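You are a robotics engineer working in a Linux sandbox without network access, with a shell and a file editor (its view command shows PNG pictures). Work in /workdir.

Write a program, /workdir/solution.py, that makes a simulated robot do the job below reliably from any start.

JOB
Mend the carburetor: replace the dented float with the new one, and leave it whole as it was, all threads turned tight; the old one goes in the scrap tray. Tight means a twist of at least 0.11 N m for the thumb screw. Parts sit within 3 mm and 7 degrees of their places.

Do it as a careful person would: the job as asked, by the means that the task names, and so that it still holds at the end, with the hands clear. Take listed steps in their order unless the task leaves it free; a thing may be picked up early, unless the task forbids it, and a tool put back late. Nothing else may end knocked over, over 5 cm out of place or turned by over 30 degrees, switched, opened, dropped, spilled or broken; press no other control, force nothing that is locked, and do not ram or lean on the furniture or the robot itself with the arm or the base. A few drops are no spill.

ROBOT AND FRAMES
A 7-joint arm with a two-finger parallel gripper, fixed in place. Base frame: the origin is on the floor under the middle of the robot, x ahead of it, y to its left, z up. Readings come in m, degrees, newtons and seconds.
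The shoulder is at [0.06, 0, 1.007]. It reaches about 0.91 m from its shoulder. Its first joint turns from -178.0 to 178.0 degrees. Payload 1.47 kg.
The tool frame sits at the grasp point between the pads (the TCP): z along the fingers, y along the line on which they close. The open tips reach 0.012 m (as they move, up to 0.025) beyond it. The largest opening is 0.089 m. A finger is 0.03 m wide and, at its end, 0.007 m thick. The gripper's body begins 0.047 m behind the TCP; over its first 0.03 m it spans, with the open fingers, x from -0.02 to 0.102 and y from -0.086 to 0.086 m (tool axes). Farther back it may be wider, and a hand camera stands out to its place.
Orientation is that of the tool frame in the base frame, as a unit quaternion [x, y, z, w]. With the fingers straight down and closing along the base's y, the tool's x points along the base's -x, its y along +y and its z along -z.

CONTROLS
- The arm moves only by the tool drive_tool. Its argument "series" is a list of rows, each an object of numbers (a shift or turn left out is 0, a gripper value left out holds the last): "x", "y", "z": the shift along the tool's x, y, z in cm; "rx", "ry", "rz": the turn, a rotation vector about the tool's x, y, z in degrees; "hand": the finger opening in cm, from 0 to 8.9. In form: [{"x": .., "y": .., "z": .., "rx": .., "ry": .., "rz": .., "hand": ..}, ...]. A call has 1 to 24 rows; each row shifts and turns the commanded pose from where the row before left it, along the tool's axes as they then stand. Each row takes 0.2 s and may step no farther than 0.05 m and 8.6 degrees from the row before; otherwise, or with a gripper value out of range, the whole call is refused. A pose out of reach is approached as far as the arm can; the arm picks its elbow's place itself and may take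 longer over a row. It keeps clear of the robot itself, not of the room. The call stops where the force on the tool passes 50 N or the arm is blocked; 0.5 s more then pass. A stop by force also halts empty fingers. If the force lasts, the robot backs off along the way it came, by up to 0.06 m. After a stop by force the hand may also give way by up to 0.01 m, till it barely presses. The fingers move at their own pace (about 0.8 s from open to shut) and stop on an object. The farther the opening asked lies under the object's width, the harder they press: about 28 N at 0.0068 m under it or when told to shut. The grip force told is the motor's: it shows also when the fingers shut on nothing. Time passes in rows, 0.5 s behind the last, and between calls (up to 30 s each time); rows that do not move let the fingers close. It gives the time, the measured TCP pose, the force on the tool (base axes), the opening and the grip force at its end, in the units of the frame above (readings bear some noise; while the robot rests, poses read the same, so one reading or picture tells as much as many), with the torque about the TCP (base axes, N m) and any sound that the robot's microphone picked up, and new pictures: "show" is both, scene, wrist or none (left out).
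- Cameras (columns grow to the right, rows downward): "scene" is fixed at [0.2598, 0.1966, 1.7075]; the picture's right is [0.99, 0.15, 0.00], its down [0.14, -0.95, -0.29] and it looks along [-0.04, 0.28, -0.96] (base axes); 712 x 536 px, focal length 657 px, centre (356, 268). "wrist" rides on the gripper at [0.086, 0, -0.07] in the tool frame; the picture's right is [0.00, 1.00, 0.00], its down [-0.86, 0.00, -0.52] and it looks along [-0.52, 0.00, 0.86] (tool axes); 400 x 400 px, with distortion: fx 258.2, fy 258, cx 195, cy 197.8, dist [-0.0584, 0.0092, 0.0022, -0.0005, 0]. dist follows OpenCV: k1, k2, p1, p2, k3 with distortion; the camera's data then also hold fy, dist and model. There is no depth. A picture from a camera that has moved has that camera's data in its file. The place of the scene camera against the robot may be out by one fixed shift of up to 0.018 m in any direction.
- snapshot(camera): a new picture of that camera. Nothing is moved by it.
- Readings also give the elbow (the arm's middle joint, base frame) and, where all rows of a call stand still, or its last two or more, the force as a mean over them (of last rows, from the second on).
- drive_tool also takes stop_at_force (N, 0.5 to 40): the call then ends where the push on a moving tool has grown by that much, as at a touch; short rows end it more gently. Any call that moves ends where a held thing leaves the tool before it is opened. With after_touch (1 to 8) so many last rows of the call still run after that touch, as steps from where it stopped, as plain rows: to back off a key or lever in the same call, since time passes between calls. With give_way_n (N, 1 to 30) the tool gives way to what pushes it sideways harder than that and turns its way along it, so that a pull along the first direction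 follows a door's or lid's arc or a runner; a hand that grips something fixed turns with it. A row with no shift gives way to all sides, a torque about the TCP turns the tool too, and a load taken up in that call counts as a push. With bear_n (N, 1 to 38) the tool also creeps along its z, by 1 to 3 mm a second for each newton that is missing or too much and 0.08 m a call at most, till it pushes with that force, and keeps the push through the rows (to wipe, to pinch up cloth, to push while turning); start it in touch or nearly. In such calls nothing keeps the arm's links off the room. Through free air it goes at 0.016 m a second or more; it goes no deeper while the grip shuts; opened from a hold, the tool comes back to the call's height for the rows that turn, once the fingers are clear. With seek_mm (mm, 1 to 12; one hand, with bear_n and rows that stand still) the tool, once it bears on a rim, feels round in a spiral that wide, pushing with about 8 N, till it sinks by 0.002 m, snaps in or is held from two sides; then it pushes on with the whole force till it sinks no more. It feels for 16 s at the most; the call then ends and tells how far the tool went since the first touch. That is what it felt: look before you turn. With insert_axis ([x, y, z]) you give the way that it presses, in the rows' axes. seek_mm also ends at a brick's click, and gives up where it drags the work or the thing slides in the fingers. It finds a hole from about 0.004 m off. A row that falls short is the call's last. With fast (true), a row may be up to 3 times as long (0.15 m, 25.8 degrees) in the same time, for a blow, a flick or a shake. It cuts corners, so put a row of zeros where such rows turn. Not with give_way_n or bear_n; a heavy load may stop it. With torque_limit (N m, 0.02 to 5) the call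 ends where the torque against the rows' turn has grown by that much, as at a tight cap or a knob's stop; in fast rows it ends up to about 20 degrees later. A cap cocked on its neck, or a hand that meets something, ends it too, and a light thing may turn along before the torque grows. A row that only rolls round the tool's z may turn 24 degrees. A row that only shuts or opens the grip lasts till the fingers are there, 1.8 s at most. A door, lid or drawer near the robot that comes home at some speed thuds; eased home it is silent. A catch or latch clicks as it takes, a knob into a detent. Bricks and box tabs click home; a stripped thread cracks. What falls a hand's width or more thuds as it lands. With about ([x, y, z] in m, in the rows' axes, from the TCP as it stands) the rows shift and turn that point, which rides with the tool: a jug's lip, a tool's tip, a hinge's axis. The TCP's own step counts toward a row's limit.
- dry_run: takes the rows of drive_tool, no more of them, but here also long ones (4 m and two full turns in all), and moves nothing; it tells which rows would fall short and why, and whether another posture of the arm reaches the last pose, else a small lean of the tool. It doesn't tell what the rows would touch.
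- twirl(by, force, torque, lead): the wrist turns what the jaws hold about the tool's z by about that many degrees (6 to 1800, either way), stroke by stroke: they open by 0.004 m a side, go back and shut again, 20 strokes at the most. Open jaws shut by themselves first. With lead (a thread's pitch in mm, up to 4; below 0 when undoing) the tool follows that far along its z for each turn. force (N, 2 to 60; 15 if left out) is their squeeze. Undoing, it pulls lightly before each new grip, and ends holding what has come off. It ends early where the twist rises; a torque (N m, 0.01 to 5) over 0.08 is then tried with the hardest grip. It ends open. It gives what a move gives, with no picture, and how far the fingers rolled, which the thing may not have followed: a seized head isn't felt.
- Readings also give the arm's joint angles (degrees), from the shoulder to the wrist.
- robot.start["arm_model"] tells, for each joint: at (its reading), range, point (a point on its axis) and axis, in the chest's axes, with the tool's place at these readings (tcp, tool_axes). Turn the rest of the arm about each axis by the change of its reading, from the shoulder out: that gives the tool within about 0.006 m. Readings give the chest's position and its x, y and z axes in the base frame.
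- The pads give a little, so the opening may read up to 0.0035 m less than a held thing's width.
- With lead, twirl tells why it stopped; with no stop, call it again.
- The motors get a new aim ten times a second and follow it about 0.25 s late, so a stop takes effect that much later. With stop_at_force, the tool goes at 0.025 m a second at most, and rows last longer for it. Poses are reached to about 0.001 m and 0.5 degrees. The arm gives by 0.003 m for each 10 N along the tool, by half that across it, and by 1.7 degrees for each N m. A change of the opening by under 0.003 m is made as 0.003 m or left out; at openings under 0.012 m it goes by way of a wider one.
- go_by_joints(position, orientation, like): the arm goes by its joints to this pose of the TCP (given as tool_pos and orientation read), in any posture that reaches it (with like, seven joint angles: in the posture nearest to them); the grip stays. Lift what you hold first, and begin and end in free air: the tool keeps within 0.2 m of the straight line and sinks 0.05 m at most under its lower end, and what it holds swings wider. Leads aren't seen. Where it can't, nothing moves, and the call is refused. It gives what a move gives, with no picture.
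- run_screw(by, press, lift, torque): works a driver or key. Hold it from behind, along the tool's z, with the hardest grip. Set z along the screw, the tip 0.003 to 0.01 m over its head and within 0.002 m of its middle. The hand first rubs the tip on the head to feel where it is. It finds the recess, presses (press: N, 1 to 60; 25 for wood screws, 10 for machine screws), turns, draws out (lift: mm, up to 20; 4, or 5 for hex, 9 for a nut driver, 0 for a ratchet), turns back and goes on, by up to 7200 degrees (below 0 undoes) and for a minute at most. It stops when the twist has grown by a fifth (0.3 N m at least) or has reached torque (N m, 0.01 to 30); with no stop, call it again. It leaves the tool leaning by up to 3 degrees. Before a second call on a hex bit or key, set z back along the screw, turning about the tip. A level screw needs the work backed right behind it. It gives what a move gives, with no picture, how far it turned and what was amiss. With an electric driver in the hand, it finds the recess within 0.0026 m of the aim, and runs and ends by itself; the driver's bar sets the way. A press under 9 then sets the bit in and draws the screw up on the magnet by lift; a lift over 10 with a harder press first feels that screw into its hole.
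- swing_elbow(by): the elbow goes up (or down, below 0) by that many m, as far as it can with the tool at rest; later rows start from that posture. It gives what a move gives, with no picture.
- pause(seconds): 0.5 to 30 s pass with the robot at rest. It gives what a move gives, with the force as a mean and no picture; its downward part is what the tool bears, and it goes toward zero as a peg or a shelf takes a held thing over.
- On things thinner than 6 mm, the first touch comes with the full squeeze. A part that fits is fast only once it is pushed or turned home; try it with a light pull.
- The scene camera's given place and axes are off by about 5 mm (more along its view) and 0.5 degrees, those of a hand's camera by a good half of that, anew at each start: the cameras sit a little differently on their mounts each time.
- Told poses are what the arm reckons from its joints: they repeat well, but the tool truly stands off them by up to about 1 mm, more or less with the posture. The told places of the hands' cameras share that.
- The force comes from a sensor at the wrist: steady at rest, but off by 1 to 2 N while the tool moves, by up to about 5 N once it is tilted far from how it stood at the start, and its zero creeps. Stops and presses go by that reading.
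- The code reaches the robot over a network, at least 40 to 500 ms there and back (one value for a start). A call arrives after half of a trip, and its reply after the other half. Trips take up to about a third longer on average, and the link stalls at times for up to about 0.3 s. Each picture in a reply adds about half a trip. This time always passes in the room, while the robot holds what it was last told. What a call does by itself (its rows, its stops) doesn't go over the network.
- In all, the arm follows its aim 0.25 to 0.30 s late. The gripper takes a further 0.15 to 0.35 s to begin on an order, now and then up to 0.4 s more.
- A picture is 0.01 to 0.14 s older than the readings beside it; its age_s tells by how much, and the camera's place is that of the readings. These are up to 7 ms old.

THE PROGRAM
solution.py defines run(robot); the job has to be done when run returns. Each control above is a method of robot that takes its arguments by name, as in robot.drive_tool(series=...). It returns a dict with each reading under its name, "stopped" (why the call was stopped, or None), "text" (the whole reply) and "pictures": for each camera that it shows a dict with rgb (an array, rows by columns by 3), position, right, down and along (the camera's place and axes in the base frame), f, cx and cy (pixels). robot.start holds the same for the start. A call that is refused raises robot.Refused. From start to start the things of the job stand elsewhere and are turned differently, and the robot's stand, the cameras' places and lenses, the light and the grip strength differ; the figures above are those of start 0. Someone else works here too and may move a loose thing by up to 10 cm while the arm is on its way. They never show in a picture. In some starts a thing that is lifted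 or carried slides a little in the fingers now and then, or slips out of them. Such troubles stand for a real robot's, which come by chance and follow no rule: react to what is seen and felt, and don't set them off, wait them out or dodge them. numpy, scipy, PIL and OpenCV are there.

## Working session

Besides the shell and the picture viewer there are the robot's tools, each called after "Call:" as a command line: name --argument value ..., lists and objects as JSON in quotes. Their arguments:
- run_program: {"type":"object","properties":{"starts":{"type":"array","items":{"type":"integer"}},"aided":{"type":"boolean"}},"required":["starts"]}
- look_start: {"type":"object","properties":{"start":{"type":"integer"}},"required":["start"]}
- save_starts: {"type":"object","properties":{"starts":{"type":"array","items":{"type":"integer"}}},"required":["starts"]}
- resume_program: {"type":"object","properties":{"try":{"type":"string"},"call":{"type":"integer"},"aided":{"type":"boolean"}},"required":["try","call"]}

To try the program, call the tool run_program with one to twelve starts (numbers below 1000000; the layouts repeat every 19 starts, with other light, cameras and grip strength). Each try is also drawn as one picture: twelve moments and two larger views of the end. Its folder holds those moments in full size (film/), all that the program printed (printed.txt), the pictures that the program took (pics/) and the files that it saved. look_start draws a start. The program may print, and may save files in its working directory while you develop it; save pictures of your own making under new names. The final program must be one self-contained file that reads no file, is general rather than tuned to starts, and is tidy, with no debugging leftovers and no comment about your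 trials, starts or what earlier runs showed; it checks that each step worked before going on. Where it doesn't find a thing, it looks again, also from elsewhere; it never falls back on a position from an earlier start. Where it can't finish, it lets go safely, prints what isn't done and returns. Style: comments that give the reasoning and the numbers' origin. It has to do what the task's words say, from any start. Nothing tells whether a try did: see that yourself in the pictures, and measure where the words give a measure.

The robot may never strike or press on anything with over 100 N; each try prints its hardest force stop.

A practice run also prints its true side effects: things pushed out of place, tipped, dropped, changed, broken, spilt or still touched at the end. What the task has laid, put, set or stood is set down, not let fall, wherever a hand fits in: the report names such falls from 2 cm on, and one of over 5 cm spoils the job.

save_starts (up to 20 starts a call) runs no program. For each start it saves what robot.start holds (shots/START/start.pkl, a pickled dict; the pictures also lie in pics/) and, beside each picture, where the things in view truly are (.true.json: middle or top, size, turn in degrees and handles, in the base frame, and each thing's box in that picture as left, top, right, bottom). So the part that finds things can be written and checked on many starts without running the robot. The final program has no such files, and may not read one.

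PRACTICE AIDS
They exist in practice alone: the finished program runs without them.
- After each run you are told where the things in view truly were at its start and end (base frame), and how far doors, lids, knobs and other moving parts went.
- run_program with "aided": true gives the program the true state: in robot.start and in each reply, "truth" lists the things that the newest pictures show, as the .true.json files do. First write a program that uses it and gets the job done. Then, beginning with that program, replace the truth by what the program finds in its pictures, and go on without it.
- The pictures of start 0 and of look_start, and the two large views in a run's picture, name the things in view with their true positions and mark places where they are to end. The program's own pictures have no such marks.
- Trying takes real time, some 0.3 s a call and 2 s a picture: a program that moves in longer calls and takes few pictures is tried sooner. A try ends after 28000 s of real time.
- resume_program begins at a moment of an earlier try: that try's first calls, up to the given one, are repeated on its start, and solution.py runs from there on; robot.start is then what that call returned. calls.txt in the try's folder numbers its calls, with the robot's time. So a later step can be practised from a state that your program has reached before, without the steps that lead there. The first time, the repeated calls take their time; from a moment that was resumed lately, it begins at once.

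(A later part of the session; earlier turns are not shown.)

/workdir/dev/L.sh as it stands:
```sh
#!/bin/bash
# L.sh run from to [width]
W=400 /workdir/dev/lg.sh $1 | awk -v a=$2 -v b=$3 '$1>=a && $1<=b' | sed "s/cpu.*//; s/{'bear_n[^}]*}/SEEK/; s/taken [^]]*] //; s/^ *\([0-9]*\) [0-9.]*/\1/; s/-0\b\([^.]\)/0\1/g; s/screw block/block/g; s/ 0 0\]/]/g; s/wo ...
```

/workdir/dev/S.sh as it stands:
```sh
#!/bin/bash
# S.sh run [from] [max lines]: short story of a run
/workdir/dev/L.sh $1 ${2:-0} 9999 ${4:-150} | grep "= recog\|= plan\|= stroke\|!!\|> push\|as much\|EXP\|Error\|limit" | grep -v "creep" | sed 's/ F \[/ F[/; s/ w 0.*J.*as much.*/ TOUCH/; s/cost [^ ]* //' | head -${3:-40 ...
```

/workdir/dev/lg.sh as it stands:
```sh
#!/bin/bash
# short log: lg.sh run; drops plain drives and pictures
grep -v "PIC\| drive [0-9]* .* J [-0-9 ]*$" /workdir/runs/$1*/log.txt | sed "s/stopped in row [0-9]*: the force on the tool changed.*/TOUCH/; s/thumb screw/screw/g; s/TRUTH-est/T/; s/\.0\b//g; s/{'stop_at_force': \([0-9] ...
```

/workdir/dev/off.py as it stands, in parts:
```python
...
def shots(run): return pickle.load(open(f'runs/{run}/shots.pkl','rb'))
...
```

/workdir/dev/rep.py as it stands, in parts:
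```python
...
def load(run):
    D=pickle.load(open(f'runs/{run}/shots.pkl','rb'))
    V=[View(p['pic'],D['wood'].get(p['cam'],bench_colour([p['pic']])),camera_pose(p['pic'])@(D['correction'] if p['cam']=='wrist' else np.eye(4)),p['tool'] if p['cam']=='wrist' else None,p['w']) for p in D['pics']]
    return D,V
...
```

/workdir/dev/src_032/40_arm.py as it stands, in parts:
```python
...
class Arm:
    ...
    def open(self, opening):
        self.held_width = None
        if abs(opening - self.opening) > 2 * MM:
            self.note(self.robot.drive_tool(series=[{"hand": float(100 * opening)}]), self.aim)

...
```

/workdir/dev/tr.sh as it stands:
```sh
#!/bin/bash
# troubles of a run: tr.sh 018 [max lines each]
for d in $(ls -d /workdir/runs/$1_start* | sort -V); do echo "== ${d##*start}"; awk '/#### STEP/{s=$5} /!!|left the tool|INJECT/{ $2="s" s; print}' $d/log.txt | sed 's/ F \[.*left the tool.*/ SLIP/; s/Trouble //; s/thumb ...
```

Call:
run_program --starts '[85,86,87,88,89,90,91,92,93,94,95,96]' --aided true

```text
start 85: the program ran to its end; ended at 1408 s after 496 calls; force stops 0; side effects: none; picture: runs/038_start85/film.png
truly, at the start (base frame, m): new float middle [0.429, 0.137, 0.73], turned -133.0 degrees; air horn middle [0.466, 0.03, 0.854], turned -90.0 degrees; thumb screw middle [0.426, 0.08, 0.843], turned -90.0 degrees; thumb screw middle [0.426, -0.02, 0.843], turned -90.0 degrees; scrap top [0.573, 0.219, 0.724], turned -115.0 degrees
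truly, at the end (base frame, m): air horn middle [0.466, 0.03, 0.854], turned -90.0 degrees; thumb screw middle [0.426, 0.08, 0.843], turned 77.0 degrees; thumb screw middle [0.426, -0.02, 0.843], turned 158.0 degrees; dented float middle [0.58, 0.221, 0.734], turned -83.0 degrees; scrap top [0.573, 0.219, 0.724], turned -115.0 degrees; screw block middle [0.56, -0.139, 0.729], turned -90.0 degrees; scrap tray middle [0.573, 0.219, 0.734], turned -115.0 degrees; leaflet middle [0.789, 0.059, 0.853], turned -86.0 degrees

start 86: the program ran to its end; ended at 1350 s after 477 calls; force stops 0; side effects: none; picture: runs/038_start86/film.png
truly, at the start (base frame, m): new float middle [0.464, 0.067, 0.73], turned 44.0 degrees; air horn middle [0.466, 0.23, 0.854], turned -90.0 degrees; thumb screw middle [0.426, 0.28, 0.843], turned -90.0 degrees; thumb screw middle [0.426, 0.18, 0.843], turned -90.0 degrees; scrap top [0.506, 0.454, 0.724], turned -95.0 degrees
truly, at the end (base frame, m): air horn middle [0.466, 0.23, 0.854], turned -90.0 degrees; thumb screw middle [0.426, 0.28, 0.843], turned 175.0 degrees; thumb screw middle [0.426, 0.18, 0.843], turned -174.0 degrees; dented float middle [0.514, 0.458, 0.734], turned -64.0 degrees; scrap top [0.506, 0.454, 0.724], turned -95.0 degrees; screw block middle [0.561, 0.06, 0.729], turned -91.0 degrees; scrap tray middle [0.506, 0.454, 0.734], turned -95.0 degrees; leaflet middle [0.745, 0.367, 0.853], turned -83.0 degrees

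start 87: the program ran to its end; ended at 1316 s after 447 calls; force stops 0; side effects: none; picture: runs/038_start87/film.png
truly, at the start (base frame, m): new float middle [0.052, 0.579, 0.73], turned 100.0 degrees; air horn middle [0.238, 0.563, 0.854], turned -45.0 degrees; thumb screw middle [0.174, 0.57, 0.843], turned -45.0 degrees; thumb screw middle [0.245, 0.499, 0.843], turned -45.0 degrees; scrap top [0.109, 0.679, 0.724], turned -33.0 degrees
truly, at the end (base frame, m): air horn middle [0.237, 0.563, 0.854], turned -45.0 degrees; thumb screw middle [0.174, 0.57, 0.843], turned -166.0 degrees; thumb screw middle [0.245, 0.499, 0.843], turned 135.0 degrees; dented float middle [0.111, 0.686, 0.734], turned -18.0 degrees; scrap top [0.109, 0.679, 0.724], turned -33.0 degrees; scrap tray middle [0.109, 0.679, 0.734], turned -33.0 degrees; screw block middle [0.423, 0.51, 0.729], turned -45.0 degrees; leaflet middle [0.415, 0.817, 0.853], turned -40.0 degrees

start 88: the program ran to its end; ended at 1400 s after 492 calls; force stops 0; side effects: none; picture: runs/038_start88/film.png
truly, at the start (base frame, m): new float middle [0.343, 0.338, 0.73], turned -88.0 degrees; air horn middle [0.344, 0.457, 0.854], turned -45.0 degrees; thumb screw middle [0.28, 0.464, 0.843], turned -45.0 degrees; thumb screw middle [0.351, 0.393, 0.843], turned -45.0 degrees; scrap top [0.219, 0.387, 0.724], turned -157.0 degrees; screw block middle [0.53, 0.403, 0.729], turned -45.0 degrees; coil lead middle [0.648, 0.189, 0.816]; scrap tray middle [0.219, 0.387, 0.734], turned -157.0 degrees; lead boot middle [0.54, 0.123, 0.729], turned -46.0 degrees
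truly, at the end (base frame, m): air horn middle [0.343, 0.457, 0.854], turned -45.0 degrees; thumb screw middle [0.28, 0.464, 0.843], turned -177.0 degrees; thumb screw middle [0.351, 0.393, 0.843], turned -122.0 degrees; dented float middle [0.218, 0.396, 0.734], turned 9.0 degrees; scrap top [0.219, 0.387, 0.724], turned -157.0 degrees; scrap tray middle [0.219, 0.387, 0.734], turned -157.0 degrees; screw block middle [0.53, 0.403, 0.729], turned -46.0 degrees; leaflet middle [0.532, 0.741, 0.853], turned -52.0 degrees

start 89: the program ran to its end; ended at 1493 s after 455 calls; force stops 0; side effects: none; picture: runs/038_start89/film.png
truly, at the start (base frame, m): new float middle [0.481, 0.166, 0.73], turned -80.0 degrees; air horn middle [0.379, 0.351, 0.854], turned -45.0 degrees; thumb screw middle [0.315, 0.358, 0.843], turned -45.0 degrees; thumb screw middle [0.386, 0.287, 0.843], turned -45.0 degrees; scrap top [0.317, 0.52, 0.724], turned -57.0 degrees; lead boot middle [0.723, 0.03, 0.865], turned -45.0 degrees; coil lead middle [0.683, 0.083, 0.816]
truly, at the end (base frame, m): air horn middle [0.379, 0.35, 0.854], turned -45.0 degrees; thumb screw middle [0.315, 0.358, 0.843], turned -63.0 degrees; thumb screw middle [0.386, 0.287, 0.843], turned -147.0 degrees; dented float middle [0.321, 0.527, 0.734], turned -41.0 degrees; scrap top [0.317, 0.52, 0.724], turned -57.0 degrees; scrap tray middle [0.317, 0.52, 0.734], turned -57.0 degrees; screw block middle [0.566, 0.297, 0.729], turned -45.0 degrees; leaflet middle [0.549, 0.657, 0.853], turned -43.0 degrees

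start 90: the program ran to its end; ended at 1378 s after 460 calls; force stops 0; side effects: none; picture: runs/038_start90/film.png
truly, at the start (base frame, m): new float middle [0.225, 0.429, 0.73], turned 41.0 degrees; air horn middle [0.379, 0.351, 0.854], turned -45.0 degrees; thumb screw middle [0.315, 0.358, 0.843], turned -45.0 degrees; thumb screw middle [0.386, 0.287, 0.843], turned -45.0 degrees; scrap top [0.257, 0.574, 0.724], turned -72.0 degrees; scrap tray middle [0.257, 0.574, 0.734], turned -72.0 degrees; leaflet middle [0.541, 0.594, 0.853], turned -38.0 degrees
truly, at the end (base frame, m): air horn middle [0.379, 0.351, 0.854], turned -45.0 degrees; thumb screw middle [0.315, 0.358, 0.843], turned -66.0 degrees; thumb screw middle [0.386, 0.287, 0.843], turned -141.0 degrees; dented float middle [0.261, 0.582, 0.734], turned -27.0 degrees; scrap top [0.257, 0.574, 0.724], turned -72.0 degrees; screw block middle [0.565, 0.298, 0.729], turned -45.0 degrees; leaflet middle [0.541, 0.594, 0.853], turned -38.0 degrees; scrap tray middle [0.257, 0.574, 0.734], turned -72.0 degrees

start 91: the program ran to its end; ended at 1306 s after 460 calls; force stops 0; side effects: none; picture: runs/038_start91/film.png
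truly, at the start (base frame, m): new float middle [0.318, -0.27, 0.73], turned 92.0 degrees; air horn middle [0.466, -0.12, 0.854], turned -90.0 degrees; thumb screw middle [0.426, -0.07, 0.843], turned -90.0 degrees; thumb screw middle [0.426, -0.17, 0.843], turned -90.0 degrees; scrap top [0.517, 0.057, 0.724], turned -82.0 degrees; scrap tray middle [0.517, 0.057, 0.734], turned -82.0 degrees
truly, at the end (base frame, m): air horn middle [0.466, -0.12, 0.854], turned -90.0 degrees; thumb screw middle [0.426, -0.07, 0.843], turned -130.0 degrees; thumb screw middle [0.426, -0.17, 0.843], turned -114.0 degrees; dented float middle [0.524, 0.059, 0.734], turned -82.0 degrees; scrap top [0.517, 0.057, 0.724], turned -82.0 degrees; scrap tray middle [0.517, 0.057, 0.734], turned -82.0 degrees; screw block middle [0.56, -0.29, 0.729], turned -90.0 degrees; leaflet middle [0.756, -0.132, 0.853], turned -83.0 degrees

start 92: the program ran to its end; ended at 1371 s after 485 calls; force stops 0; side effects: none; picture: runs/038_start92/film.png
truly, at the start (base frame, m): new float middle [0.428, -0.059, 0.73], turned 38.0 degrees; air horn middle [0.466, 0.08, 0.854], turned -90.0 degrees; thumb screw middle [0.426, 0.13, 0.843], turned -90.0 degrees; thumb screw middle [0.426, 0.03, 0.843], turned -90.0 degrees; scrap top [0.523, 0.29, 0.724], turned -63.0 degrees; lead boot middle [0.482, -0.39, 0.865], turned -90.0 degrees; coil lead middle [0.492, -0.324, 0.816]; lead boot middle [0.368, -0.295, 0.729], turned -91.0 degrees; screw block middle [0.56, -0.09, 0.729], turned -90.0 degrees; lead boot middle [0.4, -0.361, 0.729], turned 0.0 degrees; lead boot middle [0.334, -0.361, 0.729], turned 0.0 degrees
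truly, at the end (base frame, m): air horn middle [0.466, 0.08, 0.854], turned -90.0 degrees; thumb screw middle [0.426, 0.13, 0.843], turned 163.0 degrees; thumb screw middle [0.426, 0.03, 0.843], turned 175.0 degrees; dented float middle [0.528, 0.294, 0.734], turned -62.0 degrees; scrap top [0.523, 0.29, 0.724], turned -63.0 degrees; screw block middle [0.561, -0.091, 0.729], turned -90.0 degrees; scrap tray middle [0.523, 0.29, 0.734], turned -63.0 degrees; leaflet middle [0.8, 0.144, 0.853], turned -97.0 degrees

start 93: the program ran to its end; ended at 1413 s after 491 calls; force stops 0; side effects: none; picture: runs/038_start93/film.png
truly, at the start (base frame, m): new float middle [0.335, 0.532, 0.73], turned -119.0 degrees; air horn middle [0.344, 0.386, 0.854], turned -45.0 degrees; thumb screw middle [0.28, 0.393, 0.843], turned -45.0 degrees; thumb screw middle [0.351, 0.322, 0.843], turned -45.0 degrees; scrap top [0.196, 0.573, 0.724], turned -28.0 degrees; scrap tray middle [0.196, 0.573, 0.734], turned -28.0 degrees
truly, at the end (base frame, m): air horn middle [0.344, 0.386, 0.854], turned -45.0 degrees; thumb screw middle [0.28, 0.393, 0.843], turned -157.0 degrees; thumb screw middle [0.351, 0.322, 0.843], turned -103.0 degrees; dented float middle [0.196, 0.58, 0.734], turned -14.0 degrees; scrap top [0.196, 0.573, 0.724], turned -28.0 degrees; screw block middle [0.535, 0.343, 0.729], turned -49.0 degrees; scrap tray middle [0.196, 0.573, 0.734], turned -28.0 degrees; leaflet middle [0.507, 0.654, 0.853], turned -32.0 degrees

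start 94: the program ran to its end; ended at 1522 s after 512 calls; force stops 0; side effects: none; picture: runs/038_start94/film.png
truly, at the start (base frame, m): new float middle [0.45, 0.331, 0.73], turned -136.0 degrees; air horn middle [0.344, 0.457, 0.854], turned -45.0 degrees; thumb screw middle [0.28, 0.464, 0.843], turned -45.0 degrees; thumb screw middle [0.351, 0.393, 0.843], turned -45.0 degrees; scrap top [0.192, 0.588, 0.724], turned -158.0 degrees; lead boot middle [0.687, 0.136, 0.865], turned -45.0 degrees; coil lead middle [0.648, 0.189, 0.816]; lead boot middle [0.54, 0.123, 0.729], turned -46.0 degrees; lead boot middle [0.562, 0.052, 0.729], turned 45.0 degrees; lead boot middle [0.609, 0.098, 0.729], turned 45.0 degrees; screw block middle [0.53, 0.403, 0.729], turned -45.0 degrees; lead boot middle [0.578, -0.011, 0.729], turned 45.0 degrees; lead boot middle [0.624, 0.036, 0.729], turned 45.0 degrees
truly, at the end (base frame, m): air horn middle [0.344, 0.457, 0.854], turned -45.0 degrees; thumb screw middle [0.28, 0.464, 0.843], turned -173.0 degrees; thumb screw middle [0.351, 0.393, 0.843], turned -80.0 degrees; dented float middle [0.195, 0.598, 0.734], turned -24.0 degrees; scrap top [0.192, 0.588, 0.724], turned -158.0 degrees; scrap tray middle [0.192, 0.588, 0.734], turned -158.0 degrees; screw block middle [0.532, 0.405, 0.729], turned -48.0 degrees; leaflet middle [0.477, 0.749, 0.853], turned -60.0 degrees

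start 95: the program ran to its end; ended at 1526 s after 514 calls; force stops 0; side effects: none; picture: runs/038_start95/film.png
truly, at the start (base frame, m): new float middle [0.473, 0.334, 0.73], turned 129.0 degrees; air horn middle [0.344, 0.457, 0.854], turned -45.0 degrees; thumb screw middle [0.28, 0.464, 0.843], turned -45.0 degrees; thumb screw middle [0.351, 0.393, 0.843], turned -45.0 degrees; scrap top [0.251, 0.643, 0.724], turned -64.0 degrees
truly, at the end (base frame, m): air horn middle [0.344, 0.457, 0.854], turned -45.0 degrees; thumb screw middle [0.28, 0.464, 0.843], turned 84.0 degrees; thumb screw middle [0.351, 0.393, 0.843], turned -123.0 degrees; dented float middle [0.229, 0.664, 0.734], turned -48.0 degrees; scrap top [0.251, 0.643, 0.724], turned -64.0 degrees; screw block middle [0.53, 0.405, 0.729], turned -44.0 degrees; scrap tray middle [0.251, 0.643, 0.734], turned -64.0 degrees; leaflet middle [0.572, 0.662, 0.853], turned -54.0 degrees

start 96: the program ran to its end; ended at 1486 s after 547 calls; force stops 0; side effects: none; picture: runs/038_start96/film.png
truly, at the start (base frame, m): new float middle [0.496, -0.225, 0.73], turned 178.0 degrees; air horn middle [0.466, -0.07, 0.854], turned -90.0 degrees; thumb screw middle [0.426, -0.02, 0.843], turned -90.0 degrees; thumb screw middle [0.426, -0.12, 0.843], turned -90.0 degrees; scrap top [0.563, 0.122, 0.724], turned -90.0 degrees; coil lead middle [0.492, -0.474, 0.816]; lead boot middle [0.482, -0.54, 0.865], turned -90.0 degrees; screw block middle [0.56, -0.24, 0.729], turned -90.0 degrees; lead boot middle [0.368, -0.445, 0.729], turned -91.0 degrees
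truly, at the end (base frame, m): air horn middle [0.466, -0.07, 0.854], turned -90.0 degrees; thumb screw middle [0.426, -0.02, 0.843], turned 146.0 degrees; thumb screw middle [0.426, -0.12, 0.843], turned -99.0 degrees; dented float middle [0.569, 0.121, 0.734], turned -90.0 degrees; scrap top [0.563, 0.122, 0.724], turned -90.0 degrees; screw block middle [0.56, -0.241, 0.729], turned -90.0 degrees; scrap tray middle [0.563, 0.122, 0.734], turned -90.0 degrees; leaflet middle [0.765, -0.072, 0.853], turned -87.0 degrees
```

```bash
cd /workdir && dev/tr.sh 038 8; cat runs/038_start*/printed.txt | head; for d in runs/038_start*; do echo $d $(grep -c "rose to the torque asked" $d/log.txt); done
```

```text
== 85
== 86
  306 s7 !! pick baffle the baffle is not where it was 
== 87
== 88
== 89
== 90
== 91
== 92
  343 s8 !! pick air horn the air horn is not where it was 
== 93
  376 s9 !! pick screw the screw is not where it was 
== 94
  364 s8 drive 12 {'stop_at_force': 14} [174.3 -87.6 -49.6 | -179.9 -0.0 179.9] SLIP 
== 95
  436 s10 drive 2 [-50.2 -115.1 -9.4 | 95.2 -0.0 -179.9] SLIP 
== 96
  100 s2 drive 2 [120.2 -114.6 -20.0 | 155.9 -0.1 179.9] SLIP 
runs/038_start85 2
runs/038_start86 2
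runs/038_start87 2
runs/038_start88 2
runs/038_start89 2
runs/038_start90 2
runs/038_start91 2
runs/038_start92 2
runs/038_start93 2
runs/038_start94 2
runs/038_start95 2
runs/038_start96 2
```

```bash
cd /workdir && awk '/#### STEP 5/{p=1} /#### STEP 6/{p=0} p' runs/038_start95/log.txt | grep -v "PIC\|drive [0-9]* *\[" | cut -c1-210 | head -50
```

```text
 191  628.2 #### STEP 5 put the dented float in the tray
 200  648.6 = refit carburetor body True [0.1 -0.2 -0.3 | -0.0 0.0 0.0] sup 0.92 seen 1.00 col 0.68  
 200  648.6 = refit dented float True [0.1 -34.3 -19.5 | 0.3 0.0 0.0] sup 0.73 seen 1.00 col 0.73 TRUTH-est [1.1 1.9 0.3] yaw -0 tilt 0 
 200  648.6 > bring dented float Bin
 200  648.6   > locate scrap tray
 203  652.5     = search scrap tray [-194.4 67.8 -115.0 | 160.9 0.0 0.0]0.95 [-196.8 68.1 -111.8 | 160.7 0.0 0.0]0.80 cpu 1.8
 209  664.1       = search scrap tray [-197.4 68.9 -115.0 | 161.0 0.0 0.0]0.95 [-194.4 67.8 -115.0 | 160.9 0.0 0.0]0.95 cpu 1.8
 209  664.1       = refine scrap tray [-197.5 68.6 -115.0 | 161.5 0.0 0.0] sup 0.85 seen 1.00 col 0.74 TRUTH-est [ 1.8 -0.8  0.5] yaw -19 tilt 0 
 209  664.1     = recognise scrap tray [-197.5 68.6 -115.0 | 161.5 0.0 0.0] 0.85 cpu 2.5
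 210  664.1   = plan dented float Bin  grip [0.0 3.0 15.9 | 90.0 0.0 180.0] cost 0.0+8+0 tool [0.1 -31.3 -3.6 | 90.3 -0.0 -180.0] to [-198.8 71.3 -84.8 | 117.2 0.0 -180.0] open 0.047 -> Bin cpu 1.9
 210  664.1   > pick dented float
 214  673.9     = confirm dented float True [0.1 -34.3 -19.5 | 0.3 0.0 0.0] d [-0.1  0.3  0. ] 0.2 sup 0.82 seen 0.78 col 0.42 TRUTH-est [1.1 1.7 0.3] yaw -0 tilt 0
 215  674.9     drive 1 {'stop_at_force': 4.0} [0.3 -31.0 37.5 | 90.3 0.3 179.9] F [0.1, 0.4, -0.3] w 0.0467 J 74 14 -16 116 5 51 10  
 216  677.8     drive 11 {'stop_at_force': 5} [0.2 -30.8 -4.2 | 90.3 0.3 179.9] F [0.0, 0.4, -0.8] w 0.0467 J 76 18 -18 118 8 45 8  
 217  678.6     = confirm dented float True [0.0 -34.2 -19.5 | 0.4 0.0 0.0] d [-0.5 -0.9 -0. ] 1.1 sup 0.82 seen 0.51 col 0.31 TRUTH-est [1.4 2.2 0.3] yaw -0 tilt 0
 219  683.4     drive 10 {'stop_at_force': 14} [-0.0 -31.0 32.9 | 90.3 0.0 179.9] F [0.1, 0.3, -0.6] w 0.0421 J 76 14 -18 117 6 50 9  
 219  683.4   > put Bin
 225  689.2     = regard  [-4.1 0.0 15.5 | 90.0 0.0 -180.0] taken [-4.1 0.0 15.5 | 90.0 0.0 -180.0] (0.82 [-0.1 -0.5 -0.1] 0.0) (0.79 [-0.1 -0.4  0.1] 0.6) TRUTH-est [-0.1  1.9  0.4] yaw -2 tilt 0 
 225  689.2     = confirm scrap tray True [-197.5 68.6 -115.0 | 161.5 0.0 0.0] d [-0.  -1.4  0. ] 0.3 sup 0.95 seen 0.69 col 0.90 TRUTH-est [ 1.9 -0.1  0.5] yaw -19 tilt 0
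 226  692.4     drive 11 {'stop_at_force': 5} [-197.5 71.2 -78.5 | 87.0 -0.2 -179.8] F [0.1, 0.2, -0.5] w 0.0421 J 80 56 -11 69 11 56 26  
 227  693.3     = regard  [-4.1 0.0 15.5 | 90.0 0.0 -180.0] taken [-4.1 0.0 15.5 | 90.0 0.0 -180.0] (0.67 [-0.1 -0.1 -0.5] 0.0) (0.74 [-0.1  0.4 10.4] 18.1) TRUTH-est [0.4 1.2 0.6] yaw -3 tilt 0 
 227  693.3     = confirm scrap tray True [-197.5 67.9 -115.0 | 161.4 0.0 0.0] d [ 0.8 -0.8 -0. ] 0.6 sup 0.90 seen 0.71 col 0.85 TRUTH-est [1.5 0.3 0.5] yaw -19 tilt 0
 228  694.4       drive 1 {'stop_at_force': 8} [-197.5 71.2 -78.4 | 87.4 0.3 -179.9] F [0.2, 0.4, -0.7] w 0.0421 J 80 56 -10 68 11 57 25  
 229  696.9       drive 9 {'stop_at_force': 3} [-197.7 71.4 -85.7 | 87.5 0.3 -179.9] F [0.0, 0.5, 0.2] w 0.0421 J 80 57 -10 68 11 56 26 stopped in row 9: the force on the tool changed by as much as was asked; t
 229  696.9     = lower Bin True gap -0.5 target [-197.1 67.5 -100.7 | -2.6 -0.0 -0.0] 
 231  700.8     drive 10 {'stop_at_force': 14} [-197.2 70.9 -47.2 | 87.5 0.3 -179.9] F [0.2, 0.2, -0.5] w 0.0541 J 80 53 -10 68 10 60 26  
 231  700.8   > check dented float Bin
 241  713.0     = refit scrap tray True [-197.2 68.5 -115.0 | 161.4 0.0 0.0] sup 0.82 seen 0.98 col 0.61 TRUTH-est [ 1.5 -0.7  0.5] yaw -19 tilt 0 
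 241  713.0     = refine dented float [-198.3 67.3 -101.2 | -0.9 -13.9 -3.8] sup 0.77 seen 1.00 col 0.25 TRUTH-est [0.4 1.8 0.4] yaw -2 tilt 0 cpu 1.3
```

```bash
cd /workdir && dev/S.sh 038_start95 430 12; echo; dev/S.sh 038_start96 95 12 | head -12; echo; dev/L.sh 038_start94 355 385 170 | head -40
```

```text
436 !! put Thread Trouble it slipped out of the fingers
448 = recognise screw [-50.5 -116.5 -89 | 46.8] 0.80 
449 = plan screw Thread grip [0 0 17.1 | 180 0 180] tool [-50.5 -116.5 -71.9 | -133.2 0 -180] to [-50 -40.2 41.3 | 105 0 -180] open 0.032 -
503 = recognise dented float [-234.9 71.6 -94.2 | -74.9 90 95.6] 0.51 
512 = recognise scrap tray [-197.7 68.5 -115 | 161.6] 0.79 

100 !! put Seat Trouble it slipped out of the fingers
112 = recognise screw [112.3 -66.6 -109 | 97.3 0 180] 0.89 
113 = plan screw Seat grip [15.2 0 -21 | 180 60 0] tool [121.5 -78.7 -88 | 127.3 -60 -180] to [167.5 -58.8 -83.9 | 98.9 15 180] open 0
152 = recognise screw [162.8 -74.4 -105.2 | 102.3 -90 -4.7] 0.86 
153 = plan screw Seat grip [18 0 15.2 | 0 30 180] tool [164.8 -89.4 -87.2 | 97.7 -60 180] to [164 102.9 -62.8 | 29.9 30 180] open 0.03
192 = recognise screw [149.9 94.3 -85 | 178.4] 0.82 
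201 = recognise block [171.6 93.7 -115 | 179.5] 0.97 
202 = plan air horn Parking grip [0 31 39.6 | 0 0 180] tool [0 31 39.6 | 0 0 180] to [250 -69 -75.4 | 0 0 180] open 0.06 -> Parking 
246 = plan baffle Parking grip [0 0 19.1 | 90 0 180] tool [0 -24.1 25.7 | 89.9 0 -180] to [-230 -55 -83.9 | 90 0 180] open 0.034 -> Parkin
298 = recognise scrap tray [-192.4 98.4 -115 | -179.7] 0.91 
299 = plan dented float Bin grip [0 3 15.9 | 90 0 180] tool [0 -31 -3.4 | 88.9 0 -180] to [-192.4 101.4 -84.8 | 89.3 0 180] open 0.047 -> B
341 = recognise new float [148.7 30.2 -104.7 | -91.4] 0.81 

355 = plan air horn Seat grip [0 31 39.6 | 180 0 180] cost 0+5+4 tool [174.9 -87.2 -75.4 | 179.9 0 -180] to [-0.1 31.5 40 | -179.9 0 -180] open 0.06 -> Seat 
355 > pick air horn
359 = confirm air horn True [174.8 -118.2 -115 | -0.1] d [-0.3 -1. -0. ] 0 sup 0.89 seen 0.92 col 0.72 T [ 1. -0.9 -0.4] yaw 1 tilt 0
362 = confirm air horn True [174.7 -118.7 -115 | -0.1] d [ 0.4 -0.5 0. ] 0.4 sup 0.82 seen 0.86 col 0.60 T [ 0.8 -0.6 -0.4] yaw 1 tilt 0
364 drive 12 f14 [174.3 -87.6 -49.6 | -179.9 0 179.9] F [0.3, 0.8, 0.9] w 0 J 63 14 -24 135 10 32 -103 the held thing left the tool; 
364 !! pick air horn Trouble it slipped out of the fingers
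365 > locate air horn
369 = search air horn [173.2 -117.2 -105 | -0.3 0 0.1]0.46 [171.5 -114 -96.7 | -1]0.44 
375 = search air horn [173.2 -113.4 -105 | -0.4]0.51 [173.2 -117.2 -105 | -0.3 0 0.1]0.46 
375 = refine air horn [174.8 -115.9 -115 | -0.4] sup 0.88 seen 1.00 col 0.78 T [ 0.8 -0.9 -0.4] yaw 0 tilt 0 
375 = recognise air horn [174.8 -115.9 -115 | -0.4] 0.88 
376 = plan air horn Seat grip [0 31 39.6 | 180 0 180] cost 0+5+4 tool [175 -84.9 -75.4 | 179.6 0 -180] to [-0.1 31.5 40 | -179.9 0 -180] open 0.06 -> Seat 
376 > pick air horn
380 = confirm air horn True [174.8 -115.9 -115 | -0.4] d [-0.3 -1.4 -0. ] 0.1 sup 0.88 seen 0.92 col 0.67 T [ 1. -0.2 -0.4] yaw 0 tilt 0
383 = confirm air horn True [174.7 -116.5 -115 | -0.5] d [ 0.2 -0.3 0. ] 0.3 sup 0.79 seen 0.87 col 0.59 T [ 0.8 -0.1 -0.4] yaw 0 tilt 0
385 > put Seat
```

```bash
cd /workdir && python3 - <<'P'
import pickle,numpy as np
d=pickle.load(open('runs/038_start95/shots.pkl','rb'))
last=None
for i,p in enumerate(d['pics']):
    t=p['truth']; t=t['things'] if isinstance(t,dict) else t
    for x in t or []:
        if x['name']=='dented float' and (x['centre'],x.get('yaw'))!=last:
            last=(x['centre'],x.get('yaw')); print(i,p['n'],p['tag'],x['centre'],x.get('yaw'),x.get('tilt'))
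    if any(x['name']=='dented float' for x in t or []): print(p['n'],end=' ')
P
echo; dev/L.sh 038_start95 480 520 170 | grep -v drive | head -40
```

```text
34 157 check air horn Parking [0.325, 0.438, 0.816] -45.0 0
157 160 163 168 171 194 197 200 206 214 217 51 225 put Bin [0.256, 0.651, 0.783] -47.0 0
225 52 227 put Bin [0.255, 0.649, 0.742] -48.0 0
227 53 235 check dented float Bin [0.255, 0.65, 0.734] -47.0 0
235 238 241 268 279 282 285 300 302 310 313 342 345 353 356 376 379 448 479 482 106 488 check dented float Bin [0.229, 0.664, 0.734] -48.0 0
488 491 494 497 500 503 506 509 512 
485 = refine screw [-50.1 -39.6 17.7 | -2.1] sup 0.71 seen 0.92 col 0.95 T [0.9 0.5 0.1] yaw 129 tilt 0 
485 #### STEP 11 see that the dented float is still in the tray
485 > check dented float Bin
494 = refit scrap tray True [-197.3 68.6 -115 | 161.4] sup 0.84 seen 0.97 col 0.63 T [ 1.7 -0.8 0.5] yaw -19 tilt 0 
494 = refine dented float [-198.2 70.4 -100.3 | 5.5 -13.9 -3.8] sup 0.28 seen 1.00 col 0.03 T [-27.3 -9.6 -0.5] yaw -3 tilt 0 
494 > bring dented float Bin
494 > locate dented float
497 = search dented float [-242.8 66.3 -100.9 | -109.6]0.48 [-241.1 66 -100.9 | -153.4]0.47 
503 = search dented float [-242.8 66.3 -100.9 | -109.6]0.48 [-241.1 66 -100.9 | -153.4]0.47 
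503 = search dented float [-104.2 16.9 -101.2 | 90.3 0 90]0.42 [-244.6 67.5 -101.2 | -20 0 90]0.40 
503 = search dented float [-242.8 64.1 -100.9 | 161.1 0 -180]0.55 [-243 65.9 -100.9 | 69.9 0 180]0.49 
503 = search dented float [-232.9 84.9 -94.2 | 103.8 -90 156.5]0.56 [-232.4 85.4 -94.2 | 103.4 -90 -16.9]0.50 
503 = search dented float [-234.9 76 -94.2 | -76.7 90 13.3]0.54 [-236 75.8 -94.2 | -76.5 90 -156.7]0.53 
503 = refine dented float [-234.9 71.6 -94.2 | -74.9 90 95.6] sup 0.53 seen 1.00 col 0.24 T [ 7.7 2.1 -7. ] yaw -3 tilt 0 
503 = recognise dented float [-234.9 71.6 -94.2 | -74.9 90 95.6] 0.51 
503 > locate scrap tray
506 = search scrap tray [-197.2 68.8 -115 | 161.4]0.94 [-196.6 67.9 -111.8 | 161.6]0.87 
512 = search scrap tray [-197.3 68.8 -115 | 161.4]0.96 [-197.2 68.8 -115 | 161.4]0.94 
512 = refine scrap tray [-197.7 68.5 -115 | 161.6] sup 0.79 seen 1.00 col 0.68 T [ 2. -0.6 0.5] yaw -19 tilt 0 
512 = recognise scrap tray [-197.7 68.5 -115 | 161.6] 0.79 
```

```bash
cd /workdir && cat dev/t30.py; cat src/30_vision.py
```

```text
import sys,time,warnings; warnings.simplefilter('ignore'); args=sys.argv[1:]; sys.argv=['x']
exec(open('dev/rep.py').read())
ims=[];lab=[]
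for run,ns in eval(args[0]):
    D,V=load(run)
    for n in ns:
        i=min(range(len(V)),key=lambda k:abs(D['pics'][k]['n']-n)); ims.append(draw(V[i],[(SH[a],T) for a,T in D['pics'][i]['fits']],whole=True,size=400)); lab.append(f"{run[-2:]} {D['pics'][i]['n']}")
mont(ims,4,'v/m.png',1,lab)
# --------------------------------------------------------------------------
# Pictures
# --------------------------------------------------------------------------

def tint(r, g, b):
    """How far a colour's hue lies from the bench's; its grain stays under 0.1."""
    return np.hypot(2 * np.log((r + 0.1) / (g + 0.1)), np.log((g + 0.1) / (b + 0.1)))


def brownness(r, g, b):
    """Dark and a little redder than the bench, but neither as red as a screw nor as yellow as the bowl's shadows."""
    red, yellow = np.log((r + 0.03) / (g + 0.03)), np.log((g + 0.03) / (b + 0.03))
    return np.prod(np.clip([1.6 * (1 - g), 0.6 + 8 * red, 3 - 8 * red, 2.2 - 3.2 * yellow], 0, 1), axis=0)


# Colour measures on channels divided by the bench's colour, which cancels lamp and colour cast. Each is scaled
# so that it steps by about 1 from the bench to the material that it stands for.
CUES = {
    "red": lambda r, g, b: 2.3 * (r - g) / (r + g + 0.3),
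    "yellow": lambda r, g, b: 2.5 * (g - b) / (g + b + 0.3),
    # Polished brass is yellow, but white where it mirrors the lamp.
    "brass": lambda r, g, b: np.clip(2.6 * np.maximum(g - b, -0.1) / (g + b + 0.3) + 2 * np.maximum(g - 1.7, 0), 0, 1),
    "brown": brownness,
    "pale": lambda r, g, b: np.clip(6.0 * (b - r) / (b + r + 0.5), -0.2, 1.2),
    "olive": lambda r, g, b: 18.0 * (g - r) / (r + g + 0.3),
    "dark": lambda r, g, b: -2.0 * np.sqrt(g),
    "light": lambda r, g, b: 3.0 * g,
    # The block is of a lighter wood than the bench; the lightness of other colours must not count.
    "pine": lambda r, g, b: 3.0 * np.minimum(g, 1 + 1 / (1 + (7 * tint(r, g, b)) ** 4) * (g - 1)),
}


def camera_pose(picture):
    u, _, vt = np.linalg.svd(np.column_stack([picture["right"], picture["down"], picture["along"]]))
    return frame(u @ vt, picture["position"])


def bench_colour(pictures):
    """The bench is the commonest warm colour: brighter than the shadows, with red > green > blue."""
    rgb = np.vstack([cv2.blur(p["rgb"], (5, 5))[::4, ::4].reshape(-1, 3) for p in pictures]).astype(float) + 1
    chroma = np.log(rgb[:, :2] / rgb[:, 1:])
    warm = (chroma[:, 0] > 0.12) & (chroma[:, 0] < 0.5) & (chroma[:, 1] > 0.2) & (chroma[:, 1] < 0.8)
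    warm &= rgb[:, 1] > 30
    return np.median(rgb[warm] if warm.sum() > 100 else rgb, axis=0)


class View:
    """A picture with its camera's pose and, for the hand's camera, the tool's pose and the fingers that hide things."""

    def __init__(self, picture, wood, camera, tool=None, opening=0.0):
        self.rgb, self.wood, self.camera, self.tool, self.opening = picture["rgb"], wood, camera, tool, opening
        self.focal = np.array([picture["f"], picture.get("fy", picture["f"])])
        self.centre = np.array([picture["cx"], picture["cy"]])
        self.distortion = np.array(picture.get("dist", np.zeros(5)), float)
        self.eye = camera[:3, 3]
        self.cues = {}

    @cached_property
    def channels(self):
        return cv2.GaussianBlur(self.rgb.astype(np.float32), (0, 0), 0.7) / self.wood.astype(np.float32)

    @cached_property
    def fingers(self):
        if self.tool is None:
            return []
        fingers, links, _ = hand_boxes(self.opening)
        return [Solid(place(self.tool, corners)) for corners in fingers + links]

    def cue(self, name):
        if name not in self.cues:
            r, g, b = cv2.split(self.channels)
            self.cues[name] = (np.dstack([2.5 * np.sqrt(g), 0.7 * CUES["olive"](r, g, b), CUES["yellow"](r, g, b)])
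                               if name == "any" else CUES[name](r, g, b))
        return self.cues[name]

    def project(self, points):
        local = (points - self.eye) @ self.camera[:3, :3]
        depth = np.maximum(local[..., 2], 0.005)
        x, y = np.clip(local[..., 0] / depth, -1.5, 1.5), np.clip(local[..., 1] / depth, -1.5, 1.5)
        k1, k2, p1, p2, k3 = self.distortion
        r2 = x * x + y * y
        gain = 1 + r2 * (k1 + r2 * (k2 + r2 * k3))
        return np.stack([x * gain + 2 * p1 * x * y + p2 * (r2 + 2 * x * x),
                         y * gain + p1 * (r2 + 2 * y * y) + 2 * p2 * x * y], -1) * self.focal + self.centre

    def local_rays(self, pixels):
        matrix = np.array([[self.focal[0], 0, self.centre[0]], [0, self.focal[1], self.centre[1]], [0, 0, 1]])
        flat = cv2.undistortPoints(np.asarray(pixels, float).reshape(-1, 1, 2), matrix, self.distortion)
        return np.c_[flat.reshape(-1, 2), np.ones(len(flat))]

    def on_level(self, pixels, z):
        rays = self.local_rays(pixels) @ self.camera[:3, :3].T
        return self.eye + rays * ((z - self.eye[2]) / np.minimum(rays[:, 2], -1e-3))[:, None]

    def shows(self, points, blockers=()):
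        """Which points lie in the picture, clear of its border, of the fingers and of other things."""
        height, width = self.rgb.shape[:2]
        uv = self.project(points)
        # The palm covers the lowest twentieth of the hand camera's picture.
        low = height - 4 if self.tool is None else 0.93 * height
        good = (uv[:, 0] > 3) & (uv[:, 0] < width - 4) & (uv[:, 1] > 3) & (uv[:, 1] < low)
        for solid in itertools.chain(self.fingers, blockers):
            good &= ~solid.hides(self.eye, points, 1.0 * MM)
        return good

    def read(self, image, uv):
        uv = uv.astype(np.float32)
        return cv2.remap(image, uv[..., 0], uv[..., 1], cv2.INTER_LINEAR, borderMode=cv2.BORDER_REPLICATE)

    @cached_property
    def red_patches(self):
        """The patch that each pixel belongs to (0 for none), and each patch's pixel count and middle."""
        mask = cv2.morphologyEx((cv2.GaussianBlur(self.cue("red"), (0, 0), 1.0) > 0.5).astype(np.uint8),
                                cv2.MORPH_OPEN, np.ones((3, 3)))
        _, labels, stats, middles = cv2.connectedComponentsWithStats(mask)
        return labels, stats[:, cv2.CC_STAT_AREA], middles

    def silhouette(self, bodies):
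        """The pixels that convex bodies cover, and one more all round."""
        mask = np.zeros(self.rgb.shape[:2], np.uint8)
        for points in bodies:
            cv2.fillConvexPoly(mask, cv2.convexHull(np.round(self.project(points)).astype(np.int32)), 1)
        return cv2.dilate(mask, np.ones((3, 3))) > 0

    def colours(self, shape, T, blockers=()):
        """How much of a shape's colour shows at the visible ones of some points well inside it."""
        inner = place(T, shape.inner)
        amounts = self.read(self.cue(shape.cue), self.project(inner)[None])[0]
        return np.clip(amounts, 0, 1)[self.shows(inner, blockers)]

    def pixel_size(self, point):
        return max((point - self.eye) @ self.camera[:3, 2], 0.01) / self.focal[0]


# --------------------------------------------------------------------------
# Fitting a shape to the edges in pictures
# --------------------------------------------------------------------------

# `support` is the share of the shape's visible edges that the pictures confirm, `seen` the share that is visible,
# `colour` how much of the shape's colour shows inside them, `spill` how much of a screw's red lies outside them.
Fit = namedtuple("Fit", "pose support seen colour spill", defaults=[0.0] * 4)
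NO_FIT = Fit(None)

# How far a fit may move a pose: along three axes (m), then about them (rad).
LYING = np.array([0.02, 0.02, 1e-5, 1e-4, 1e-4, 0.5])
LEVEL = np.array([0.02, 0.02, 0.01, 1e-4, 1e-4, 0.5])
LOOSE = np.array([0.02, 0.02, 0.01, 0.3, 0.3, 0.5])
# Between flat pads a part slides down (z) and turns about the closing line (y). One picture can hardly tell a
# level shift (x) from a slide, so that is held to what was measured before the fingers closed.
PINCHED = np.array([0.0003, 0.0005, 0.005, 0.003, 0.1, 0.003])


def along_curve(points, pixels):
    """Points every 3 pixels along a closed curve, with the unit normals on its right side in the picture."""
    step = np.roll(pixels, -1, axis=0) - pixels
    length = np.linalg.norm(step, axis=1) + 1e-9
    end = np.cumsum(length)
    count = int(np.clip(end[-1] / 3, 12, 160))
    at = (np.arange(count) + 0.5) * end[-1] / count
    k = np.searchsorted(end, at)
    share = 1 - (end[k] - at) / length[k]
    samples = points[k] + share[:, None] * (np.roll(points, -1, axis=0)[k] - points[k])
    area = np.sum(pixels[:, 0] * step[:, 1] - pixels[:, 1] * step[:, 0])
    return samples, np.sign(area) * np.c_[step[k, 1], -step[k, 0]] / length[k, None]


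def visible_edges(shape, T, view, blockers):
    """For each cue, the visible edge points and their outward normals; also the count before the fingers hid any."""
    curves, eye = [], place(inverse(T), view.eye)
    for solid in shape.solids:
        if solid.cue:
            points = place(T, solid.points)
            pixels = view.project(points)
            hull = cv2.convexHull(pixels.astype(np.float32), returnPoints=False).ravel()
            if len(hull) > 2:
                curves.append((*along_curve(points[hull], pixels[hull]), solid.cue, solid))
    for rim, cue in shape.rims:
        if eye[2] > rim[0, 2]:
            curves.append((*along_curve(place(T, rim), view.project(place(T, rim))), cue, None))
    edges, total = [], 0
    for points, normals, cue, owner in curves:
        local, keep = place(inverse(T), points), np.ones(len(points), bool)
        for solid in shape.solids:
            if owner is None:
                keep &= ~solid.hides(eye, local, -0.5 * MM)
            elif solid is not owner:
                # Against a body of the same colour a silhouette shows no edge, so the sight line is prolonged.
                behind = solid.cue == cue or solid.cue is None
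                keep &= ~solid.hides(eye, eye + 2 * (local - eye) if behind else local, 0.3 * MM)
        total += keep.sum()
        keep &= view.shows(points, blockers)
        if keep.any():
            edges.append((points[keep], normals[keep], cue))
    return edges, total


def find_edges(view, cue, pixels, normals, reach):
    """Offset along each normal to the best edge nearby, and whether it is strong enough to count."""
    steps = np.arange(-reach - 1, reach + 1.01, 0.5)
    profile = view.read(view.cue(cue), pixels[:, None] + steps[None, :, None] * normals[:, None])
    fall = profile[:, :-4] - profile[:, 4:]
    fall = np.linalg.norm(fall, axis=2) if cue == "any" else fall
    steps = steps[2:-2]
    peak = (fall[:, 1:-1] >= fall[:, :-2]) & (fall[:, 1:-1] >= fall[:, 2:])
    # Past a clear step more contrast says little, so nearness decides among strong edges.
    merit = peak * np.sqrt(np.clip(fall[:, 1:-1], 0, 1)) * np.exp(-0.5 * (steps[1:-1] / reach) ** 2)
    k, rows = merit.argmax(axis=1) + 1, np.arange(len(pixels))
    before, top, after = fall[rows, k - 1], fall[rows, k], fall[rows, k + 1]
    fine = 0.25 * (after - before) / np.maximum(2 * top - before - after, 1e-6)
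    return steps[k] + np.clip(fine, -0.25, 0.25), (top > 0.15) & peak[rows, k - 1]


def colour_seen(shape, T, views, blockers=()):
    amounts = np.concatenate([view.colours(shape, T, blockers) for view in views])
    return amounts.sum() / max(len(amounts), 1)


def red_spill(T, views, blockers):
    """Of the red patches that a screw would touch, the share that neither it nor the other screw covers.

    Its head is nearly a ball, whose edges fit whichever way it points; but then the shaft is left over."""
    left, total = 0, 0
    for view in views:
        labels, areas, _ = view.red_patches
        covered = view.silhouette(place(T, solid.points) for solid in SCREW.solids)
        touched = np.setdiff1d(labels[covered], [0])
        covered |= view.silhouette(solid.points for solid in blockers if solid.cue == "red")
        left += areas[touched].sum() - np.isin(labels[covered], touched).sum()
        total += areas[touched].sum()
    return left / max(total, 1)


def fit(shape, T, views, freedom=LYING, axes=np.eye(3), reaches=(8, 6, 4, 3, 2.5), blockers=()):
    """Moves the pose T until the shape's edges lie on the pictures' edges, seeking ever fewer pixels away."""
    moved = np.zeros(6)
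    for reach in (*reaches, None):
        rows, offsets, strong, total = [], [], [], 0
        for view in views:
            edges, count = visible_edges(shape, T, view, blockers)
            total += count
            for points, normals, cue in edges:
                pixels = view.project(points)
                offset, good = find_edges(view, cue, pixels, normals, reach or 2.5)
                slope = np.stack([((view.project(points + 1e-5 * a) - pixels) * normals).sum(axis=1) / 1e-5
                                  for a in np.eye(3)], axis=1)
                rows.append(np.c_[slope @ axes, np.cross(points - T[:3, 3], slope) @ axes])
                offsets.append(offset)
                strong.append(good)
        if not rows:
            return Fit(T)
        rows, offsets, strong = np.vstack(rows), np.concatenate(offsets), np.concatenate(strong)
        if reach is None:
            met = strong & (np.abs(offsets) < 1.2)
            return Fit(T, met.mean(), len(met) / total, colour_seen(shape, T, views, blockers),
                       red_spill(T, views, blockers) if shape is SCREW else 0.0)
        # Robust least squares, in units of the freedom, which also pulls gently back to the first guess.
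        rows, step = rows * freedom, np.zeros(6)
        for scale in reach * np.array([1.0, 0.5, 0.3, 0.2]):
            weight = strong / (1 + ((offsets - rows @ step) / scale) ** 2)
            step = np.linalg.solve((rows.T * weight) @ rows + 2 * np.eye(6), rows.T @ (weight * offsets) - 2 * moved)
        moved += step
        step *= freedom
        T = frame(turn_matrix(axes @ step[3:]) @ T[:3, :3], T[:3, 3] + axes @ step[:3])


# --------------------------------------------------------------------------
# Searching a picture for a shape
# --------------------------------------------------------------------------

class Chart:
    """A picture redrawn as maps of level planes, as fine as the picture in its middle or as a shape's size needs."""

    CELLS = 400

    def __init__(self, view, height, size, blockers):
        self.view, middle = view, view.on_level([view.centre], height)[0]
        self.cell = max(view.pixel_size(middle), size / 80)
        steps = (np.arange(self.CELLS) - (self.CELLS - 1) / 2) * self.cell
        self.ground = middle + np.dstack([*np.meshgrid(steps, steps), np.zeros((self.CELLS,) * 2)])
        shown = view.shows(self.ground[2::4, 2::4].reshape(-1, 3), blockers).reshape(self.CELLS // 4, -1)
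        self.shown = np.kron(shown, np.ones((4, 4))).astype(np.float32)

    def colour_matches(self, cue, outlines, yaws):
        """For each yaw and place, how much more of a colour is inside the outlines than around them."""
        chart = np.clip(self.view.read(self.view.cue(cue), self.view.project(self.ground)), 0, 1) * self.shown
        half = int(np.hypot(*np.vstack(outlines)[:, :2].T).max() / self.cell) + 6
        offsets = np.dstack([*np.meshgrid(*[np.arange(-half, half + 1)] * 2), np.zeros((2 * half + 1,) * 2)])
        for yaw in yaws:
            stamp = np.zeros(offsets.shape[:2], np.float32)
            for curve in outlines:
                corners = place(pose(yaw=yaw), curve)[:, :2] / self.cell + half
                cv2.fillConvexPoly(stamp, np.round(corners).astype(np.int32), 1.0)
            around, across = cv2.dilate(stamp, np.ones((9, 9))) - stamp, place(pose(yaw=-yaw), offsets)
            # Inside against each side of the surroundings alone, so that the corner of a larger thing does not match.
            sides = [around * (sign * across[..., axis] > 0) for axis in (0, 1) for sign in (1, -1)]
            mean = [cv2.filter2D(chart, -1, (k / k.sum()).astype(np.float32)) for k in [stamp] + sides]
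            yield mean[0] - 0.5 * (np.max(mean[1:], axis=0) + np.mean(mean[1:], axis=0))

    def edge_matches(self, outlines, yaws):
        """For each yaw and place, the share of the outlines along which the picture has an edge."""
        fields = []
        for curve in outlines:
            chart = self.view.read(self.view.cue("any"), self.view.project(at_height_all(self.ground, curve[0, 2])))
            slope = (cv2.Sobel(chart, -1, 1, 0) + 1j * cv2.Sobel(chart, -1, 0, 1)) / 8
            # Squaring a slope doubles its angle, which makes a rise and a fall alike. The grain's slopes are 0.03.
            along = gaussian_filter((slope ** 2).sum(axis=2), 0.8)
            fields.append(self.shown * along / (np.abs(along) + 0.03 ** 2))
        spectra = fft2(np.array(fields, np.complex64))
        for yaw in yaws:
            stamps = np.zeros_like(spectra)
            for stamp, curve in zip(stamps, outlines):
                corners = place(pose(yaw=yaw), curve) / self.cell
                points, normals = along_curve(corners, corners[:, :2])
                np.add.at(stamp, tuple(np.round(points[:, 1::-1]).astype(int).T), (normals @ (1, 1j)) ** 2)
            yield ifft2((spectra * fft2(stamps).conj()).sum(axis=0)).real / np.abs(stamps).sum()


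def candidates(shape, view, level, up, count, blockers):
    """Rough poses of a shape lying on a level with its direction `up` upwards, where the picture matches it best."""
    rest = shape.stood(turned_up(up), level)
    outlines = []
    for points in (place(rest, solid.points) for solid in shape.solids[:2]):
        # From above, a body's outline is at the top of its widest part.
        hull = points[ConvexHull(points[:, :2]).vertices]
        widest = np.linalg.norm(points[:, None, :2] - hull[:, :2], axis=2).min(axis=1) < 0.1 * MM
        outlines.append(at_height_all(hull, points[widest, 2].max()))
    height, size = outlines[0][0, 2], np.ptp(shape.points, axis=0).max()
    if view.eye[2] < height + 0.03:
        return []
    chart = Chart(view, height, size, blockers)
    turns = shape.turns if abs(up[2]) > 0.9 else 1
    # From one yaw to the next the outline's ends move by three cells.
    yaws = np.arange(0, 360 / turns, min(np.degrees(6 * chart.cell / size), 15))
    matches = np.array(list(chart.edge_matches(outlines, yaws)))
    if not shape.drab:
        matches = 0.5 * (matches + np.array(list(chart.colour_matches(shape.cue, outlines, yaws))))
    best, found = matches.max(axis=0), []
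    for _ in range(count):
        row, column = np.unravel_index(best.argmax(), best.shape)
        if best[row, column] < 0.2:
            break
        cv2.circle(best, (int(column), int(row)), int(size / 2 / chart.cell) + 6, 0.0, -1)
        # The outline hardly tells how a small thing is turned, so other turns are offered too.
        yaw = yaws[matches[:, row, column].argmax()]
        found += [pose(*chart.ground[row, column, :2], yaw=yaw + more) @ rest
                  for more in range(0, 360 // turns, 45 if size < 0.05 else 180 if turns == 2 else 90)]
    return found


# --------------------------------------------------------------------------
# Calibrating the hand camera
# --------------------------------------------------------------------------

def calibrate(views):
    """The correction to the hand camera's told pose that makes matching spots in the views meet in space."""
    sift = cv2.SIFT_create(contrastThreshold=0.01)
    spots = []
    for view in views:
        grey = cv2.cvtColor(view.rgb, cv2.COLOR_RGB2GRAY)
        # The fingers travel with the camera; they fill the picture's lower corners.
        mask = np.full(grey.shape, 255, np.uint8)
        height, width = grey.shape
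        mask[int(0.55 * height):, :int(0.3 * width)] = mask[int(0.55 * height):, int(0.7 * width):] = 0
        keys, words = sift.detectAndCompute(grey, mask)
        if len(keys) > 10:
            # SIFT doubles the picture first and so tells places a quarter pixel too far right and down.
            spots.append((view, view.local_rays(np.array([k.pt for k in keys]) - 0.25), words))
    pairs = [(a.camera, b.camera, rays_a[best.queryIdx], rays_b[best.trainIdx])
             for (a, rays_a, words_a), (b, rays_b, words_b) in itertools.combinations(spots, 2)
             if np.linalg.norm(a.eye - b.eye) > 0.02
             for best, second in cv2.BFMatcher().knnMatch(words_a, words_b, k=2)
             if best.distance < 0.75 * second.distance]
    if len(pairs) < 100:
        raise Trouble("the pictures are too plain to calibrate the hand camera")

    def meet(correction, cameras_a, cameras_b, rays_a, rays_b):
        """Miss between the two sight lines in pixels, the shorter and longer one's length, their angle's cosine."""
        lines = []
        for cameras, rays in ((cameras_a, rays_a), (cameras_b, rays_b)):
            way = np.einsum("nij,nj->ni", cameras[:, :3, :3], rays @ turn_matrix(correction[3:]).T)
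            lines += [cameras[:, :3, 3] + cameras[:, :3, :3] @ correction[:3],
                      way / np.linalg.norm(way, axis=1)[:, None]]
        p, a, q, b = lines
        cos, on_a, on_b = (a * b).sum(axis=1), ((q - p) * a).sum(axis=1), ((q - p) * b).sum(axis=1)
        sin2 = np.maximum(1 - cos ** 2, 1e-9)
        s, t = (on_a - cos * on_b) / sin2, (cos * on_a - on_b) / sin2
        miss = ((q - p) * np.cross(a, b)).sum(axis=1) / np.sqrt(sin2) / np.hypot(s, t) * views[0].focal[0]
        return miss, np.minimum(s, t), np.maximum(s, t), cos

    columns = [np.array(c) for c in zip(*pairs)]
    correction = np.zeros(6)
    miss, near, far, cos = meet(correction, *columns)
    # A camera that is off by under 1 cm misses by under 15 pixels; near-parallel lines tell nothing.
    columns = [c[(np.abs(miss) < 15) & (near > 0.05) & (far < 0.6) & (cos < 0.995)] for c in columns]
    for scale in (2.0, 0.7, 0.4):
        correction = least_squares(lambda c: meet(c, *columns)[0], correction, loss="cauchy", f_scale=scale,
                                   x_scale=0.001).x
    return frame(turn_matrix(correction[3:]), correction[:3])
```

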